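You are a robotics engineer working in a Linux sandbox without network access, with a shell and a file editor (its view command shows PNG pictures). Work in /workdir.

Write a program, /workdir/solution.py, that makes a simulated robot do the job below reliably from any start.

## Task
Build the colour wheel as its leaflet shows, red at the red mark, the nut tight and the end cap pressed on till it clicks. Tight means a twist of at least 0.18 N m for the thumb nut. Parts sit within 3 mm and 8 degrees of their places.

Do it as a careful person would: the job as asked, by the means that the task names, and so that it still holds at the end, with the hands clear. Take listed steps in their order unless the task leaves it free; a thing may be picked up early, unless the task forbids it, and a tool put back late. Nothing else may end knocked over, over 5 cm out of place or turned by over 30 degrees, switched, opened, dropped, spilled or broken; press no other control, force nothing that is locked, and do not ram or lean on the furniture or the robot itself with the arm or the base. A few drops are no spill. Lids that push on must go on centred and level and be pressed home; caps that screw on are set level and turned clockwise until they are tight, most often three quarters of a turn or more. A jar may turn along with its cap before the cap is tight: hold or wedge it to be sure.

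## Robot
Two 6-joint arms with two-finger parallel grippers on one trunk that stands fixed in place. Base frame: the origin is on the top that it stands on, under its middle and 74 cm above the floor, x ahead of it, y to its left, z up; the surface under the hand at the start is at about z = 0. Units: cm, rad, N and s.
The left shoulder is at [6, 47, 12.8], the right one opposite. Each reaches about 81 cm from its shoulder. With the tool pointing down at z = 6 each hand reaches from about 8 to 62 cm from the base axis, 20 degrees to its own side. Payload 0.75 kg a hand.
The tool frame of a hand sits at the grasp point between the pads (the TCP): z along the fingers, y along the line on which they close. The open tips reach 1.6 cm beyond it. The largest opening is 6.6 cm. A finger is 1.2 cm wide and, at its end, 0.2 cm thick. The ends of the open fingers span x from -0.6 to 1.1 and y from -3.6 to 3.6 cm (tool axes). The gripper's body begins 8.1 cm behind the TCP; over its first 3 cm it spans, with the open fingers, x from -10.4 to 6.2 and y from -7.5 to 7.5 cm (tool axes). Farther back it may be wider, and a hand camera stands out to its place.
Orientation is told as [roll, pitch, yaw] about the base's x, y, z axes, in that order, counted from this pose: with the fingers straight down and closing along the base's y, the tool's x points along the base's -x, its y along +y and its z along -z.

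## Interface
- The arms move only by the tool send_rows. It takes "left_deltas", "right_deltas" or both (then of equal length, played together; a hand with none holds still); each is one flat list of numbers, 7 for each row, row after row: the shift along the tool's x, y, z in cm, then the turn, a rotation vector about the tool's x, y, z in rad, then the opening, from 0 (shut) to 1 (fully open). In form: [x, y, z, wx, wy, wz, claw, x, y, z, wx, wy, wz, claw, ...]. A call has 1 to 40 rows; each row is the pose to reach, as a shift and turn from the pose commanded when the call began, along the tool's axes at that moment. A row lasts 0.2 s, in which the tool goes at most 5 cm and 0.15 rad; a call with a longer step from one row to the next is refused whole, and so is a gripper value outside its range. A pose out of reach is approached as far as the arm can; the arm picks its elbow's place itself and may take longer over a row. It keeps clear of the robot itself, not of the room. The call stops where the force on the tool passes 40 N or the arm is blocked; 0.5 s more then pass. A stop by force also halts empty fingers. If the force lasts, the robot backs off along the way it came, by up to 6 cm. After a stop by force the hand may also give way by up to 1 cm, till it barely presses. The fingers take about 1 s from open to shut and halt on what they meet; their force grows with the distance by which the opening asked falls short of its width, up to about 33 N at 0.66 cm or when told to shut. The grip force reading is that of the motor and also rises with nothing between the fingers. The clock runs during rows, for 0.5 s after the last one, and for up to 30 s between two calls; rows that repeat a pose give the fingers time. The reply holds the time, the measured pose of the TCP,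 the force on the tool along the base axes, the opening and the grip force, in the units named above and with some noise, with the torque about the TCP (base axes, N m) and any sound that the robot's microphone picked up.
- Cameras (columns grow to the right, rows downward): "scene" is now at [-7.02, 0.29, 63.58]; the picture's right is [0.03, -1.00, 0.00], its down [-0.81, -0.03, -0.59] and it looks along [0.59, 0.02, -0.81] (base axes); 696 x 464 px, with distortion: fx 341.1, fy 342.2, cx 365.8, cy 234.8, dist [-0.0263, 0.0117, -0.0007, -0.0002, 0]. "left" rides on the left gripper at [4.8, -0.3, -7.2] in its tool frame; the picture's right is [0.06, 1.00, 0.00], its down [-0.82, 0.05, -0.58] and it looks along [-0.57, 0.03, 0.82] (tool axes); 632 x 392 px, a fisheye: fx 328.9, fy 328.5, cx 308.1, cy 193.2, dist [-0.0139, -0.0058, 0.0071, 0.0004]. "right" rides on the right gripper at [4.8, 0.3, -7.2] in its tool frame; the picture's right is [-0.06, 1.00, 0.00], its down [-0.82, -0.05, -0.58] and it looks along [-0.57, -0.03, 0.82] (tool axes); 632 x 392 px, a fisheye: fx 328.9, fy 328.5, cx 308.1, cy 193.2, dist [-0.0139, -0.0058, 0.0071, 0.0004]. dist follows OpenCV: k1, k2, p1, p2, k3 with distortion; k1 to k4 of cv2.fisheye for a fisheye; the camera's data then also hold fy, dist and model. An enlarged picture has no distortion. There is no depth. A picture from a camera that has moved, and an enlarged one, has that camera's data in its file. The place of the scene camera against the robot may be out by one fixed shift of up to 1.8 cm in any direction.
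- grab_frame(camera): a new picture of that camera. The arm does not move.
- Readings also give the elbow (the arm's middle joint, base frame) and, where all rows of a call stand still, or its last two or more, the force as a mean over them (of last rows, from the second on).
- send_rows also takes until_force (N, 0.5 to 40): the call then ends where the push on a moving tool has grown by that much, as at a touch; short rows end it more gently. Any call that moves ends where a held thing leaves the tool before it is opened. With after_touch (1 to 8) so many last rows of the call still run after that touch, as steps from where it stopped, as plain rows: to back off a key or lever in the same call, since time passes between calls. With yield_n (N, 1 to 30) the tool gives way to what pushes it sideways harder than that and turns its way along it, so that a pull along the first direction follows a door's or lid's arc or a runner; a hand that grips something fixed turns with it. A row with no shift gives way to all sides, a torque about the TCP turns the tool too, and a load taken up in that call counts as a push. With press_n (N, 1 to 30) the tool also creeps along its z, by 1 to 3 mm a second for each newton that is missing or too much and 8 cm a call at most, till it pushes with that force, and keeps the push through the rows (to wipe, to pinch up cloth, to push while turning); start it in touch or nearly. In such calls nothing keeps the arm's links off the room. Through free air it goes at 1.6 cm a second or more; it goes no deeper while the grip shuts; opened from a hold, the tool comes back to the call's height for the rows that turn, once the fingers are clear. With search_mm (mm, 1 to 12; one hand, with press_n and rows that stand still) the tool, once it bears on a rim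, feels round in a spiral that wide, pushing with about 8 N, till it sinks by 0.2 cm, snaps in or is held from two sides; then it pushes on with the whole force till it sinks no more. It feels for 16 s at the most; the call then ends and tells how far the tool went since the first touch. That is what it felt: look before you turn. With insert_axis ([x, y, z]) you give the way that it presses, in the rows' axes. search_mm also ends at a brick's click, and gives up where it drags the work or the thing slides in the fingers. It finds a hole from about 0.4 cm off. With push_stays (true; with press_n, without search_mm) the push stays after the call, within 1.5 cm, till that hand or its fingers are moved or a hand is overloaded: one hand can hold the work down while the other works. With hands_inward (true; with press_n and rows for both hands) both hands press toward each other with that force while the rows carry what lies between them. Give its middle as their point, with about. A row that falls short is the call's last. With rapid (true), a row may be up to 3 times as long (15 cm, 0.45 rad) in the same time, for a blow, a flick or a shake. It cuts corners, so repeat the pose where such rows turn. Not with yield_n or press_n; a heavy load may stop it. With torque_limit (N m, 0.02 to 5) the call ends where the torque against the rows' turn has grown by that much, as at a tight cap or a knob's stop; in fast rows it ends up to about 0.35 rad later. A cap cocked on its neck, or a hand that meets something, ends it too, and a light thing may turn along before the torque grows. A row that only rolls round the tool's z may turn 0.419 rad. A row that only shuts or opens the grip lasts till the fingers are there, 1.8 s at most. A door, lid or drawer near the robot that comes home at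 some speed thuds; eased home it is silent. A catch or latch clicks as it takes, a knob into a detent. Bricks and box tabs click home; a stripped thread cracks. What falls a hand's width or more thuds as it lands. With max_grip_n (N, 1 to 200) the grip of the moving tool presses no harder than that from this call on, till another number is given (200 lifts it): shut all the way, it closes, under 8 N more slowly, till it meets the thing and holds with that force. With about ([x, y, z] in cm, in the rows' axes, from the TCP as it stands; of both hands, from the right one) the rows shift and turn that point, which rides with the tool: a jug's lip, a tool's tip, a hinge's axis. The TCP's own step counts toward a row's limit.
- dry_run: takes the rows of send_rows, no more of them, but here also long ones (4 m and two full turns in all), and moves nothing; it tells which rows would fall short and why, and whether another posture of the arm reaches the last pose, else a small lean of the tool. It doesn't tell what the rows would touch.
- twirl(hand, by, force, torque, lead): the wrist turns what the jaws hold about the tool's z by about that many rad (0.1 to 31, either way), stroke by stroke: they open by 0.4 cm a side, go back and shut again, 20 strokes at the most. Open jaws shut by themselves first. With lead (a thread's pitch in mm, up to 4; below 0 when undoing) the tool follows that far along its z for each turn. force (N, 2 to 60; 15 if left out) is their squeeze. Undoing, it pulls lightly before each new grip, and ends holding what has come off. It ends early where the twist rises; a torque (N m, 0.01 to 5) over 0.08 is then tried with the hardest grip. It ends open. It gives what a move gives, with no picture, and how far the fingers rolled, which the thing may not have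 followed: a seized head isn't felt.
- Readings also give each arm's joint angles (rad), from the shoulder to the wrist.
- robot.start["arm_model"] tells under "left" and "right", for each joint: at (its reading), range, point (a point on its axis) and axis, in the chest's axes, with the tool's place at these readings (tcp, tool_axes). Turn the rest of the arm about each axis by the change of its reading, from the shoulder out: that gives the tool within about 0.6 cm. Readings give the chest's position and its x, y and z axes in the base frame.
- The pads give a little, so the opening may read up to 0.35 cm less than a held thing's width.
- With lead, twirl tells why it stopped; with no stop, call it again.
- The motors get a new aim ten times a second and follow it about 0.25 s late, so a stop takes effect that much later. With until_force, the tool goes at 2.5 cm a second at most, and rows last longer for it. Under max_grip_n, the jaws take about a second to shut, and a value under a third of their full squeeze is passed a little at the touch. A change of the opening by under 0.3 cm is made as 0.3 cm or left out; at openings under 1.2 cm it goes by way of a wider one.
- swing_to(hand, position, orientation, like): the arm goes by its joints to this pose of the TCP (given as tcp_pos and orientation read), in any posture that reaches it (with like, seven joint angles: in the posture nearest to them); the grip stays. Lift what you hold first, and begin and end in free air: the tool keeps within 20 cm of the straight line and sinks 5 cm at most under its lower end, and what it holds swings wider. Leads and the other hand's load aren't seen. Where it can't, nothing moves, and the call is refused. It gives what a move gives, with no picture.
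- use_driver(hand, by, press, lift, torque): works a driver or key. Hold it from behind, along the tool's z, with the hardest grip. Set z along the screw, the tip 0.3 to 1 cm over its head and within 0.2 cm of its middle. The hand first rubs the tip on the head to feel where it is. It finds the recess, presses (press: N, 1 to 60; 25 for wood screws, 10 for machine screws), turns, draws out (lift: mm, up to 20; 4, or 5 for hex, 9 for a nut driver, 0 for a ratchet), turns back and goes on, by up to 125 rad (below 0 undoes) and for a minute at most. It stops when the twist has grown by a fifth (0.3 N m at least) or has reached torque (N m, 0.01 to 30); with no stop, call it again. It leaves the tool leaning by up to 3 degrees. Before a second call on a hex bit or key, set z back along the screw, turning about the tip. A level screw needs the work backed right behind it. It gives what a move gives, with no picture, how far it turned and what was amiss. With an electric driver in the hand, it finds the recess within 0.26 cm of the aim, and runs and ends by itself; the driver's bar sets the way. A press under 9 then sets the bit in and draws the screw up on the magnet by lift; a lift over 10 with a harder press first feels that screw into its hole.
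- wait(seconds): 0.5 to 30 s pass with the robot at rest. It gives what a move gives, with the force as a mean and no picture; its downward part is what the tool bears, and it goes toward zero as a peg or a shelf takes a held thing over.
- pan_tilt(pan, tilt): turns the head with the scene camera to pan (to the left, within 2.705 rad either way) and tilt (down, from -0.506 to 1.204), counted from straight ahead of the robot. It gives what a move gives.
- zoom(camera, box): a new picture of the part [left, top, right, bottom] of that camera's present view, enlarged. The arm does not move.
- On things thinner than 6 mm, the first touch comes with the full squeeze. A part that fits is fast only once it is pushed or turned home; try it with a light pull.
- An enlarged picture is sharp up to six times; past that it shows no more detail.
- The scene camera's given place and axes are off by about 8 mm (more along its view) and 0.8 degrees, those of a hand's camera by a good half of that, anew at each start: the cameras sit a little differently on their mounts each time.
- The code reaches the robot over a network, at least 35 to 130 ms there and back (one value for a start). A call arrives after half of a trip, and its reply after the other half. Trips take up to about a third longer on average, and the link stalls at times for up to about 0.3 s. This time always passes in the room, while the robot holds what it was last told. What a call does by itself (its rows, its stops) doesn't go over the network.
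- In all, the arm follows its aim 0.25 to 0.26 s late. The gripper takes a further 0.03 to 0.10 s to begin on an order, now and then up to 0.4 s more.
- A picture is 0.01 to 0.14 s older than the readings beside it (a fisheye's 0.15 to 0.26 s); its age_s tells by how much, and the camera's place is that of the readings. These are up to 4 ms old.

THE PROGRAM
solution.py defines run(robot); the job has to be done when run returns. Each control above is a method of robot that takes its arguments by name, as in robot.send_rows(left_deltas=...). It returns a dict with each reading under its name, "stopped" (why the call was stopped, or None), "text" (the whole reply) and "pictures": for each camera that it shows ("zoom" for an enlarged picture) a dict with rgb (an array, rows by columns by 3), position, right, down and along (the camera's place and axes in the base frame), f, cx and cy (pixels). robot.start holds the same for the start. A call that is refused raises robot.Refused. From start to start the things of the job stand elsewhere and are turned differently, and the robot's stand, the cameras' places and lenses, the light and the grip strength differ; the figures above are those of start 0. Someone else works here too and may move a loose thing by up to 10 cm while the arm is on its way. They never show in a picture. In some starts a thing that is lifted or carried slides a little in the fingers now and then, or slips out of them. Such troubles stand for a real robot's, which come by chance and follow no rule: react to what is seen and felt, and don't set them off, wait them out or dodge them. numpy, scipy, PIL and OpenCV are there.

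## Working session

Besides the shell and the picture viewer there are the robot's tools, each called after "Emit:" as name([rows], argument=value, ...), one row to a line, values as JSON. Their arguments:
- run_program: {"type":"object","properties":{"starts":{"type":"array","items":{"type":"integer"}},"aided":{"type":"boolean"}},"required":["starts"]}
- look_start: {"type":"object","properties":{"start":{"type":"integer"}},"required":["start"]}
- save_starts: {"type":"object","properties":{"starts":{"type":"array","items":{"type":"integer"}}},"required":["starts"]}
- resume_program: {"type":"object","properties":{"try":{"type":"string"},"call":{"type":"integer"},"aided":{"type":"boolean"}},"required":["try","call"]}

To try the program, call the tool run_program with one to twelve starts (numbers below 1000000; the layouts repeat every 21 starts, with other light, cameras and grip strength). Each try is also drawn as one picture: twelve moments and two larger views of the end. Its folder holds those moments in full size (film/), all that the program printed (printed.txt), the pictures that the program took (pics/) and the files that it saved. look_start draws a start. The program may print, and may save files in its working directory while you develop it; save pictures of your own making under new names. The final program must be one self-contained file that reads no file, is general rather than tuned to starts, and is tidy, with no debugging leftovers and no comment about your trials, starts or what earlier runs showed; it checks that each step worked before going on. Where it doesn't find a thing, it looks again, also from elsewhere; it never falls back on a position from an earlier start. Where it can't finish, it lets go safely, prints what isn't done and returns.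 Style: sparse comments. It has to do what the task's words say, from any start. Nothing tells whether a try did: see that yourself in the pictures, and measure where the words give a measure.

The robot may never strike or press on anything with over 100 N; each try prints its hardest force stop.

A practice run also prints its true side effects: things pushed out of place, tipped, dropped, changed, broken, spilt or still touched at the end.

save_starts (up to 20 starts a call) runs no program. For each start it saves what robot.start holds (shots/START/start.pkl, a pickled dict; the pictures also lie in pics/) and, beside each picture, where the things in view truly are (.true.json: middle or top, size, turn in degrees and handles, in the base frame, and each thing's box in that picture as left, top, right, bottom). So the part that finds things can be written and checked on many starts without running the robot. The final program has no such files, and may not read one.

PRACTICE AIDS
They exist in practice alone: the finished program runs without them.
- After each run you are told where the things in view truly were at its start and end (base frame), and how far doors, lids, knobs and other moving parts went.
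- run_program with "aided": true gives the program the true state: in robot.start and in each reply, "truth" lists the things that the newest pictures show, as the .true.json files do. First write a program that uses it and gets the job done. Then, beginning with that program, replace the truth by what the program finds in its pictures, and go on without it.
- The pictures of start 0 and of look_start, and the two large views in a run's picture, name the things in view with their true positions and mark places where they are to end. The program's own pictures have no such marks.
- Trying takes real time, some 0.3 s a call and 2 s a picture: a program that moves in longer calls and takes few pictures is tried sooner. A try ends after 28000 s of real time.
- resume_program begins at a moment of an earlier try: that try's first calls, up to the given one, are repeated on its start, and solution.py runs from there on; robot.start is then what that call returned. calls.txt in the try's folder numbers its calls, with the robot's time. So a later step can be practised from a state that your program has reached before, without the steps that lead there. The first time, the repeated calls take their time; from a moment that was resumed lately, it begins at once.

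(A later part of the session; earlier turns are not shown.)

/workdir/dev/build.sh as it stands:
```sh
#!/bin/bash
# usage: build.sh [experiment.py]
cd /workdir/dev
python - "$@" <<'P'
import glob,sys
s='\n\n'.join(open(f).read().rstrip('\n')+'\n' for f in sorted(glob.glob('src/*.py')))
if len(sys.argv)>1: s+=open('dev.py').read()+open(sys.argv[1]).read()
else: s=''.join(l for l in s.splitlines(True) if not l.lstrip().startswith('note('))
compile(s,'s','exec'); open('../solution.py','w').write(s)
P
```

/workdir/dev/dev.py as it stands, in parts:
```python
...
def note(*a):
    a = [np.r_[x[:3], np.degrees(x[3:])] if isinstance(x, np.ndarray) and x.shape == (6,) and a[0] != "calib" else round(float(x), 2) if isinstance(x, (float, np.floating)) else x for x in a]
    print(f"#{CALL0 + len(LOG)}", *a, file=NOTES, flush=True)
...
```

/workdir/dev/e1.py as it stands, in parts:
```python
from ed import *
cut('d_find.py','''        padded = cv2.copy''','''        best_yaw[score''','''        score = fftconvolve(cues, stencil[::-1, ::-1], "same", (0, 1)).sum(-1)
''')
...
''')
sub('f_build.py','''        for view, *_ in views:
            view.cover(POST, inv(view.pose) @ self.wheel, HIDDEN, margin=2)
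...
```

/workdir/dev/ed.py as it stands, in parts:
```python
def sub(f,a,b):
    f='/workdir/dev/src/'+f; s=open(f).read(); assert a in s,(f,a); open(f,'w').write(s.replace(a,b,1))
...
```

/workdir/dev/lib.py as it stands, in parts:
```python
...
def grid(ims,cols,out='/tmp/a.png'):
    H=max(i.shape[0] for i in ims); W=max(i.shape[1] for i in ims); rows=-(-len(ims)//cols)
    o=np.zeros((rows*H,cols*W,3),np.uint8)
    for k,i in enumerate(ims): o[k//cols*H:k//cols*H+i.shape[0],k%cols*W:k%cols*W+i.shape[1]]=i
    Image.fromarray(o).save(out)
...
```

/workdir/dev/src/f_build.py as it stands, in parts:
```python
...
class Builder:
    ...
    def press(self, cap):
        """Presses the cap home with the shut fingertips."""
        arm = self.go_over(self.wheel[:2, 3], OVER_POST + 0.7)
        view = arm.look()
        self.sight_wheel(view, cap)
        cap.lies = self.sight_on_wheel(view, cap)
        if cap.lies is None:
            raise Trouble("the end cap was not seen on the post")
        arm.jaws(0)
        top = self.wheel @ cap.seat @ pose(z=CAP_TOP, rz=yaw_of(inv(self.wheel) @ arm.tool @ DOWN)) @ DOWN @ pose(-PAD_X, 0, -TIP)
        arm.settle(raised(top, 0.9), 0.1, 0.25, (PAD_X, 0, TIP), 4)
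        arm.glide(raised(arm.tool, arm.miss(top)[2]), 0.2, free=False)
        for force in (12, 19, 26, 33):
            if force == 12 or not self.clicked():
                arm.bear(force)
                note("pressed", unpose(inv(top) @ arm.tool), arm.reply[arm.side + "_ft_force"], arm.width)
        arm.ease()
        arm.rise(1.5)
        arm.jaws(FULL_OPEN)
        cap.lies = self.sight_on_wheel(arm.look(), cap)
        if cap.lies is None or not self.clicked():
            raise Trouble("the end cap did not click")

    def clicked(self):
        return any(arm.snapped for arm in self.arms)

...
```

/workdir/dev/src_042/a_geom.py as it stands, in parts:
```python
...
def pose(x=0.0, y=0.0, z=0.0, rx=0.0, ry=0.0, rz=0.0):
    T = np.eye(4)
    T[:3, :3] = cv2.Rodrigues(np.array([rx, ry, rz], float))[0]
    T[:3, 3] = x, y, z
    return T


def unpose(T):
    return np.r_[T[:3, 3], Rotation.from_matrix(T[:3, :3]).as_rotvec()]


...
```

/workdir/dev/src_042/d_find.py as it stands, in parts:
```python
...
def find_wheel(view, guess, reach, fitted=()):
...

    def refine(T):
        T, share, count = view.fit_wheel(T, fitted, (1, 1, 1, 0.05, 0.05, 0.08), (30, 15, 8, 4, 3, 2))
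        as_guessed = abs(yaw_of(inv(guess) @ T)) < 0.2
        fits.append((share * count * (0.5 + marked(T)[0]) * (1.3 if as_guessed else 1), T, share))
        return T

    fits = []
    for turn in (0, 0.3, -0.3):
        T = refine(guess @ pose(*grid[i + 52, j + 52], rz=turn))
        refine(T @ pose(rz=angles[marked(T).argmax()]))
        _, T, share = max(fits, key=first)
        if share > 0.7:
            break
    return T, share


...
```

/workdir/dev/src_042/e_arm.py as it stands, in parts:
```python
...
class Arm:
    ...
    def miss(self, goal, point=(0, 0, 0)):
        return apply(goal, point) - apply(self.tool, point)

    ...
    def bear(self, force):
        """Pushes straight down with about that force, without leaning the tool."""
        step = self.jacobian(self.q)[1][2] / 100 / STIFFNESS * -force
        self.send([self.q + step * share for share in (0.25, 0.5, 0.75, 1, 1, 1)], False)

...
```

```bash
cd /workdir/dev; cat src/c_view.py src/d_table.py
```

```text
# ---------------------------------------------------------------- pictures

HIDDEN = 250.0


class View:
    """A picture with its lens, and a map of what covers what."""

    def __init__(self, picture):
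        self.image = picture["rgb"].astype(np.float32)
        self.size = np.array(self.image.shape[1::-1])
        self.f = np.array([picture["f"], picture.get("fy", picture["f"])])
        self.centre = np.array([picture["cx"], picture["cy"]])
        self.model, self.k = picture.get("model"), picture.get("dist")
        self.stated = frame([picture["right"], picture["down"], picture["along"]], picture["position"])
        self.levels = np.zeros(self.image.shape[:2], np.float32)
        self.shadow = 0.6 if self.model == "fisheye" else 0.2

    def project(self, points):
        xy, z, k = points[..., :2], points[..., 2:], self.k
        if self.model == "fisheye":
            r = norm(xy, axis=-1, keepdims=True) + 1e-9
            t = np.minimum(np.arctan2(r, z), 1.5)
            xy = xy / r * t * np.polyval([k[3], k[2], k[1], k[0], 1], t * t)
        else:
            xy = np.clip(xy / np.maximum(z, 0.1), -20, 20)
            if self.model:
                r2 = np.minimum((xy * xy).sum(-1, keepdims=True), 3)
                p = np.array([k[3], k[2]])
                xy = xy * (np.polyval([k[4], k[1], k[0], 1], r2) + 2 * (xy @ p)[..., None]) + r2 * p
        return xy * self.f + self.centre

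    def normals(self, T, points, tangents):
        uv = self.project(apply(T, points))
        along = self.project(apply(T, points + 0.01 * tangents)) - uv
        return uv, along[:, ::-1] * (1, -1) / (norm(along, axis=1, keepdims=True) + 1e-12)

    def sample(self, uv):
        return cv2.remap(self.image, uv.astype(np.float32), None, cv2.INTER_LINEAR, borderMode=cv2.BORDER_REPLICATE)

    @staticmethod
    def level_at(levels, uv):
        return cv2.remap(levels, uv.astype(np.float32), None, cv2.INTER_NEAREST, borderValue=HIDDEN)

    def paint(self, levels, points, level, margin=0):
        corners = np.rint(self.project(points) * 8).astype(np.int32)
        cv2.fillPoly(levels, [corners], level, shift=3)
        if margin:
            cv2.polylines(levels, [corners], True, level, 2 * margin, shift=3)

    def cover(self, shape, T, level, levels=None, margin=0):
        levels = self.levels if levels is None else levels
        for z in np.linspace(shape.foot, shape.height, int(4 + 20 * shape.height / shape.size ** 1.5)):
            self.paint(levels, apply(T, shape.outline + (0, 0, z)), level - 0.5, margin)
        self.paint(levels, apply(T, shape.outline + (0, 0, shape.height)), level)

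    def without(self, things):
        """A copy in which some (shape, pose) are masked."""
        view = copy.copy(self)
        view.levels = self.levels.copy()
        for shape, T in things:
            T = inv(self.pose) @ T
            uv = self.project(apply(T, shape.solid))
            if (uv.max(0) > 0).all() and (uv.min(0) < self.size).all():
                view.cover(shape, T, HIDDEN, margin=2)
        return view

    def cover_fingers(self, tool, width):
        for side in (-1, 1):
            hull = self.project(apply(tool, finger_hull(side, width)))
            for a, b in zip(hull, hull[1:]):
                corners = cv2.convexHull(np.rint(np.vstack([a, b])).astype(np.int32))
                cv2.fillPoly(self.levels, [corners], HIDDEN)
                cv2.polylines(self.levels, [corners], True, HIDDEN, int(self.f[0] / 70))

    def top_view(self, T, centre, half, z, scale):
        """The plane at height z around centre, x along the rows and y along the columns."""
        x, y = (np.arange(-h, h + 1e-6, scale) + c for c, h in zip(centre, half))
        grid = np.stack(np.broadcast_arrays(x[:, None], y[None], z), -1)
        uv = self.project(apply(T, grid))
        return grid, self.sample(uv), self.level_at(self.levels, uv) == 0

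    def responses(self, T, rows, span, levels):
        """How much each edge shows at each half pixel across it."""
        uv, normal = self.normals(T, rows[:, :3], rows[:, 3:6])
        across = uv[:, None] + np.arange(-span - 4, span + 4.1, 0.5)[:, None] * normal[:, None]
        along = normal[:, None, ::-1] * (1, -1)
        strip = sum(self.sample(across + k * along) for k in (-1, 0, 1))
        strip /= strip.mean((1, 2), keepdims=True) + 60

        def at(k):
            return strip[:, 8 + k:strip.shape[1] - 8 + k]

        def dip(half, inner):
            floor = sum(at(k) for k in range(-inner, inner + 1)) / (2 * inner + 1)
            return 2 * (np.minimum(at(half), at(-half)) - floor).min(-1)

        kind = rows[:, 6:7]
        response = np.where(kind == STEP, norm(at(2) - at(-2), axis=-1), np.where(kind == LINE, dip(6, 1), dip(8, 4)))
        hidden = self.level_at(levels, across) > rows[:, 7:8]
        hidden = maximum_filter1d(hidden, 7, axis=1)[:, 8:-8]
        return uv, normal, np.where(hidden, 0, np.maximum(response, 0)), ~hidden[:, 2 * span]

    def jacobian(self, T, rows, uv, normal):
        shifted = [self.project(apply(T @ pose(*e), rows[:, :3])) for e in np.eye(6) * 1e-4]
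        return ((np.array(shifted) - uv) * normal).sum(-1).T / 1e-4

    def fit(self, T, model, sigma, spans, faint=0.05, axes=np.eye(3)):
        """Refines the pose T of a model in the camera's frame; sigma tells how far off it may be along some axes.

        Wide spans are searched at random, narrow ones by least squares. Returns the pose,
        the share of the visible edges that were found, and their number.
        """
        prior, weights = T, np.kron(np.eye(2), axes) / np.reshape(sigma, (6, 1))
        sure = weights.T @ weights
        random = np.random.default_rng(0)
        for span in spans:
            rows, levels = model(T)
            uv, normal, response, visible = self.responses(T, rows, span, levels)
            if visible.sum() < 10:
                return T, 0.0, 0
            J = self.jacobian(T, rows, uv, normal)
            away = unpose(inv(prior) @ T)
            step = np.zeros(6)
            if span > 6:
                score = np.clip(response / (4 * faint), 0, 1) * rows[:, 8:9]
                spread = np.linalg.cholesky(inv(J[visible].T @ J[visible] * 9 / span ** 2 / visible.sum() + sure))
                for scale in (0.7, 0.45, 0.3, 0.18, 0.1):
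                    blur = max(1.0, span * scale * 0.3)
                    soft = gaussian_filter1d(maximum_filter1d(score, int(2 * blur) | 1, axis=1), blur, axis=1)
                    tries = step + random.normal(size=(600, 6)) @ spread.T * scale
                    column = np.clip(np.rint((tries @ J.T + span) * 2).astype(int), 0, 4 * span)
                    total = soft[np.arange(len(J)), column].sum(1) - 0.5 * np.square((tries + away) @ weights.T).sum(1)
                    step = tries[np.argsort(-total)[:6]].mean(0)
            else:
                offsets = np.arange(-span, span + 0.1, 0.5)
                peaks = np.where(response[:, 1:-1] >= np.maximum(response[:, 2:], response[:, :-2]), response[:, 1:-1], 0)
                j = 1 + np.argmax(peaks * np.exp(-0.5 * (offsets[1:-1] / span) ** 2), 1)
                i = np.arange(len(J))
                a, b, c = response[i, j - 1], response[i, j], response[i, j + 1]
                found = offsets[j] + np.clip(0.25 * (a - c) / np.minimum(a - 2 * b + c, -1e-6), -0.3, 0.3)
                strength = np.clip((peaks[i, j - 1] - faint) / (2 * faint), 0, 1) * visible * (np.minimum(a, c) > 0)
                for _ in range(6):
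                    w = rows[:, 8] * strength / (1 + ((found - J @ step) * 5 / span) ** 2)
                    step = np.linalg.solve(J.T @ (J * w[:, None]) + sure, J.T @ (w * found) - sure @ away)
            T = T @ pose(*step)
        good = ((strength > 0) & (abs(found - J @ step) < 1.0)).sum()
        return T, good / visible.sum(), good

    def fit_shape(self, shape, T, sigma, spans, axes=np.eye(3)):
        def model(T):
            levels = np.zeros_like(self.levels)
            near, _, face_on = shape.faces(inv(T)[:3, 3])
            self.paint(levels, apply(T, shape.outline + (0, 0, near)), float(face_on))
            levels = cv2.erode(levels, np.ones((5, 5), np.uint8))
            return shape.edges(self, T), np.maximum(levels, self.levels)
        return self.fit(T, model, sigma, spans, shape.faint, axes)

    def fit_wheel(self, T, placed, sigma, spans):
        def model(T):
            levels, rows = np.zeros_like(self.levels), [PRINT]
            for shape, seat in sorted(placed, key=lambda item: item[0].height + item[1][2, 3]):
                level = 10 * (shape.height + seat[2, 3])
                self.cover(shape, T @ seat, level, levels)
                if len(shape.holes) == 2:
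                    rows.append(moved(seat, shape.edges(self, T @ seat, level, 0.3)[::2]))
            self.cover(POST, T, 10 * POST_TOP, levels)
            return np.vstack(rows), np.maximum(levels, self.levels)
        return self.fit(T, model, sigma, spans)


# ---------------------------------------------------------------- the table

class Table:
    """What stands where, as a map of heights."""
    CELL, CORNER, SIZE = 0.25, np.array([-60.0, -90.0]), (480, 720)

    def __init__(self, view, base, shoulders):
        grid, top, seen = view.top_view(inv(view.pose), (0, 0), (30, 60), BOARD, 0.25)
        wood = (tones(cv2.GaussianBlur(top, (0, 0), 1), view.white)[..., 2] < -0.11) & seen
        wood = cv2.morphologyEx(wood.astype(np.uint8), cv2.MORPH_OPEN, np.ones((5, 5), np.uint8))
        wood[norm(grid[..., :2], axis=-1) < RIM + 1] = 1
        labels = cv2.connectedComponents(wood)[1]
        spans = []
        for values, length in zip(apply(inv(base), grid[labels == labels[120, 240]]).T, BOARD_SIZE):
            middles = np.median(values) + np.arange(-10, 10, 0.25)
            covered = np.array([(abs(values - middle) < length / 2).sum() for middle in middles])
            spans.append(middles[covered > 0.998 * covered.max()].mean() + np.array([-0.5, 0.5]) * length)
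        (near, far), (right, left) = spans
        cells = np.stack(np.indices(self.SIZE), -1) * self.CELL + self.CORNER
        x, y, _ = np.moveaxis(apply(inv(base), np.dstack([cells, np.zeros(self.SIZE)])), -1, 0)
        self.floor = self.surface = np.where((x > near) & (y > right) & (y < left), BOARD, TABLE).astype(np.float32)
        leaflets = np.where(x > far, BOARD + 1.25 * (x - far), TABLE)
        walls = np.where((np.hypot(x, y) < 4) | (abs(y) > 58), 80, TABLE)
        self.robot = [(FOOT, base)] + [(shape, base @ pose(*at[:2])) for at in shoulders for shape in (MOUNT, SHOULDER)]
        self.fixed = np.maximum.reduce([self.floor, leaflets, walls]).astype(np.float32)

    def at(self, heights, points):
        cells = np.clip(np.rint((points[..., :2] - self.CORNER) / self.CELL).astype(int), 0, np.subtract(self.SIZE, 1))
        return heights[cells[..., 0], cells[..., 1]]

    def bears(self, points):
        """Whether something can lie there, or would be within the leaflets."""
        return (self.at(self.fixed, points) - self.at(self.floor, points)).mean() < 0.35

    def support(self, shape, T):
        """The lowest and the highest at which a shape may rest there, and the slope of the ground."""
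        around = apply(T, 1.15 * shape.outline)
        under = self.at(self.surface, around)
        core = self.at(self.surface, apply(T, polar(min(shape.size, 1.2), np.arange(8) * PI / 4)))
        slope = np.linalg.lstsq(around - around.mean(0), under - under.mean(), rcond=1e-3)[0] * (1, 1, 0)
        if under.max() > BOARD + 0.1:
            return min(under.min(), 0.0), under.max(), slope
        return core.min() if core.min() == under.max() else under.min(), under.max(), slope

    def heights(self, things, margin, ground=None):
        """The map with some (shape, pose) on it, everything widened by a margin."""
        heights = (self.fixed if ground is None else ground).copy()
        for top, shape, T in sorted(((apply(T, shape.solid)[:, 2].max(), shape, T) for shape, T in things), key=first):
            cells = np.rint((apply(T, shape.solid)[:, :2] - self.CORNER) / self.CELL)[:, ::-1].astype(np.int32)
            cv2.fillPoly(heights, [cv2.convexHull(cells) if tipped(T) else cells[:len(shape.outline)]], float(top))
        width = 2 * round(margin / self.CELL) + 1
        return cv2.dilate(heights, cv2.getStructuringElement(cv2.MORPH_ELLIPSE, (width, width)))

    def clearance(self, heights, points):
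        return (points[..., 2] - self.at(heights, points)).min(-1)
```

```bash
cd /workdir/dev; export OMP_NUM_THREADS=1 OPENBLAS_NUM_THREADS=1
cat > /tmp/e.py <<'E'
from ed import *
sub('f_build.py','''            if force == 12 or not self.clicked():
                arm.bear(force)
                note("pressed", unpose(inv(top) @ arm.tool), arm.reply[arm.side + "_ft_force"], arm.width)
''','''            arm.bear(force)
            note("pressed", unpose(inv(top) @ arm.tool), arm.reply[arm.side + "_ft_force"], arm.width)
            if self.clicked() or norm(arm.miss(top)[:2]) > 0.45:
                break
''')
sub('d_find.py','''    for turn in (0, 0.3, -0.3):
        T = refine(guess @ pose(*grid[i + 52, j + 52], rz=turn))
''','''    for shift in [pose(*grid[i + 52, j + 52], rz=turn) for turn in (0, 0.3, -0.3)] + [np.eye(4)]:
        T = refine(guess @ shift)
''')
E
PYTHONPATH=$PYTHONPATH:. python /tmp/e.py; grep -n "follow" ../runs/043*/notes.txt ../runs/042*/notes.txt | cut -c1-170 | head -50
```

```text
../runs/043_start124/notes.txt:2:#383 follow [-1.21  0.7   0.66 -6.32 -7.89 -0.18] 0.53
../runs/042_start118/notes.txt:3:#32 follow [-0.06  0.06  0.18  0.02 -0.04  0.03] 0.86
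../runs/042_start119/notes.txt:3:#32 follow [-0.06  0.07  0.17  0.03 -0.08  0.07] 0.85
../runs/042_start120/notes.txt:3:#32 follow [-0.05  0.09  0.19  0.13  0.02  0.06] 0.8
../runs/042_start120/notes.txt:196:#260 follow [-0.04  0.11  0.14  0.19  0.02  0.19] 0.83
../runs/042_start120/notes.txt:204:#280 follow [-0.03  0.11  0.14  0.15  0.04  0.21] 0.84
../runs/042_start120/notes.txt:466:#603 follow [-0.01  0.01  0.13  0.09 -0.05  0.27] 0.88
../runs/042_start121/notes.txt:3:#32 follow [-0.04  0.07  0.15  0.05 -0.06  0.1 ] 0.81
../runs/042_start122/notes.txt:3:#32 follow [-0.05  0.11  0.15  0.01 -0.01  0.02] 0.69
../runs/042_start122/notes.txt:33:#57 follow [-0.07  0.11  0.18  0.06  0.03  0.06] 0.71
../runs/042_start122/notes.txt:46:#81 follow [-0.04  0.1   0.14  0.13 -0.09  0.14] 0.71
../runs/042_start122/notes.txt:345:#457 follow [ 0.05  0.13  0.09  0.29 -0.37  0.32] 0.86
../runs/042_start122/notes.txt:399:#523 follow [ 0.02  0.13  0.14  0.36 -0.36  0.25] 0.84
../runs/042_start122/notes.txt:407:#543 follow [ 0.03  0.14  0.14  0.48 -0.61  0.33] 0.85
../runs/042_start123/notes.txt:3:#32 follow [-0.05  0.08  0.17  0.   -0.08  0.04] 0.82
../runs/042_start124/notes.txt:3:#32 follow [ 0.04  0.09  0.07  0.01 -0.24  0.02] 0.78
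../runs/042_start124/notes.txt:71:#113 follow [ 0.04  0.17  0.07  0.08 -0.24  0.44] 0.82
../runs/042_start124/notes.txt:255:#356 follow [ 0.06  0.22  0.03  0.16 -0.23  0.22] 0.85
../runs/042_start124/notes.txt:268:#383 follow [ 0.04  0.22  0.06  0.14 -0.21  0.19] 0.86
../runs/042_start124/notes.txt:272:#393 follow [ 0.05  0.22  0.05  0.16 -0.17  0.22] 0.86
../runs/042_start124/notes.txt:276:#403 follow [ 0.04  0.23  0.05  0.15 -0.15  0.21] 0.85
../runs/042_start124/notes.txt:294:#431 follow [ 0.05  0.22  0.04  0.19 -0.19  0.2 ] 0.85
../runs/042_start124/notes.txt:298:#441 follow [ 0.05  0.22  0.05  0.17 -0.17  0.21] 0.86
../runs/042_start124/notes.txt:302:#451 follow [ 0.04  0.23  0.05  0.12 -0.13  0.2 ] 0.86
../runs/042_start124/notes.txt:321:#481 follow [ 0.06  0.22  0.03  0.21 -0.21  0.2 ] 0.85
../runs/042_start124/notes.txt:325:#491 follow [ 0.06  0.22  0.02  0.11 -0.25  0.17] 0.86
../runs/042_start124/notes.txt:329:#501 follow [ 0.04  0.23  0.06  0.17 -0.14  0.23] 0.85
../runs/042_start124/notes.txt:348:#531 follow [ 0.05  0.23  0.05  0.17 -0.21  0.24] 0.86
../runs/042_start124/notes.txt:352:#541 follow [ 0.05  0.22  0.05  0.14 -0.19  0.19] 0.85
../runs/042_start124/notes.txt:356:#551 follow [ 0.05  0.22  0.04  0.23 -0.2   0.22] 0.85
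../runs/042_start124/notes.txt:375:#581 follow [ 0.05  0.22  0.04  0.17 -0.21  0.18] 0.86
../runs/042_start124/notes.txt:379:#591 follow [ 0.06  0.22  0.03  0.14 -0.2   0.21] 0.86
../runs/042_start125/notes.txt:3:#32 follow [ 0.01  0.1   0.11 -0.   -0.11 -0.04] 0.68
../runs/042_start126/notes.txt:3:#32 follow [-0.03  0.09  0.14  0.   -0.17  0.  ] 0.73
../runs/042_start126/notes.txt:245:#309 follow [0.06 0.19 0.05 0.44 0.03 0.43] 0.84
../runs/042_start127/notes.txt:3:#32 follow [-0.02  0.07  0.13  0.1  -0.23  0.04] 0.83
../runs/042_start128/notes.txt:3:#32 follow [-0.07  0.11  0.23 -0.01  0.2   0.02] 0.72
../runs/042_start128/notes.txt:157:#205 follow [-0.07  0.13  0.2   0.    0.02 -0.03] 0.81
../runs/042_start128/notes.txt:165:#225 follow [-0.08  0.13  0.21  0.08  0.01  0.02] 0.8
../runs/042_start129/notes.txt:3:#32 follow [-0.05  0.08  0.16  0.07 -0.05  0.04] 0.78
../runs/042_start129/notes.txt:587:#751 follow [ 0.14  0.39  0.18  0.16 -0.44 -0.65] 0.83
```

```bash
cd /workdir/dev; export OMP_NUM_THREADS=1 OPENBLAS_NUM_THREADS=1; ./build.sh; python /tmp/unused.py; cp -r src src_044; cp ../solution.py final_044.py; wc ../solution.py; grep -n "note\b\|\.off(" ../solution.py; python -c "
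import sys; sys.path.insert(0,'..'); import solution; print(solution.run)"
```

```text
unused def run
unused arg edges view
 1944 12065 98186 ../solution.py
<function run at 0x7fe8c7442a20>
```

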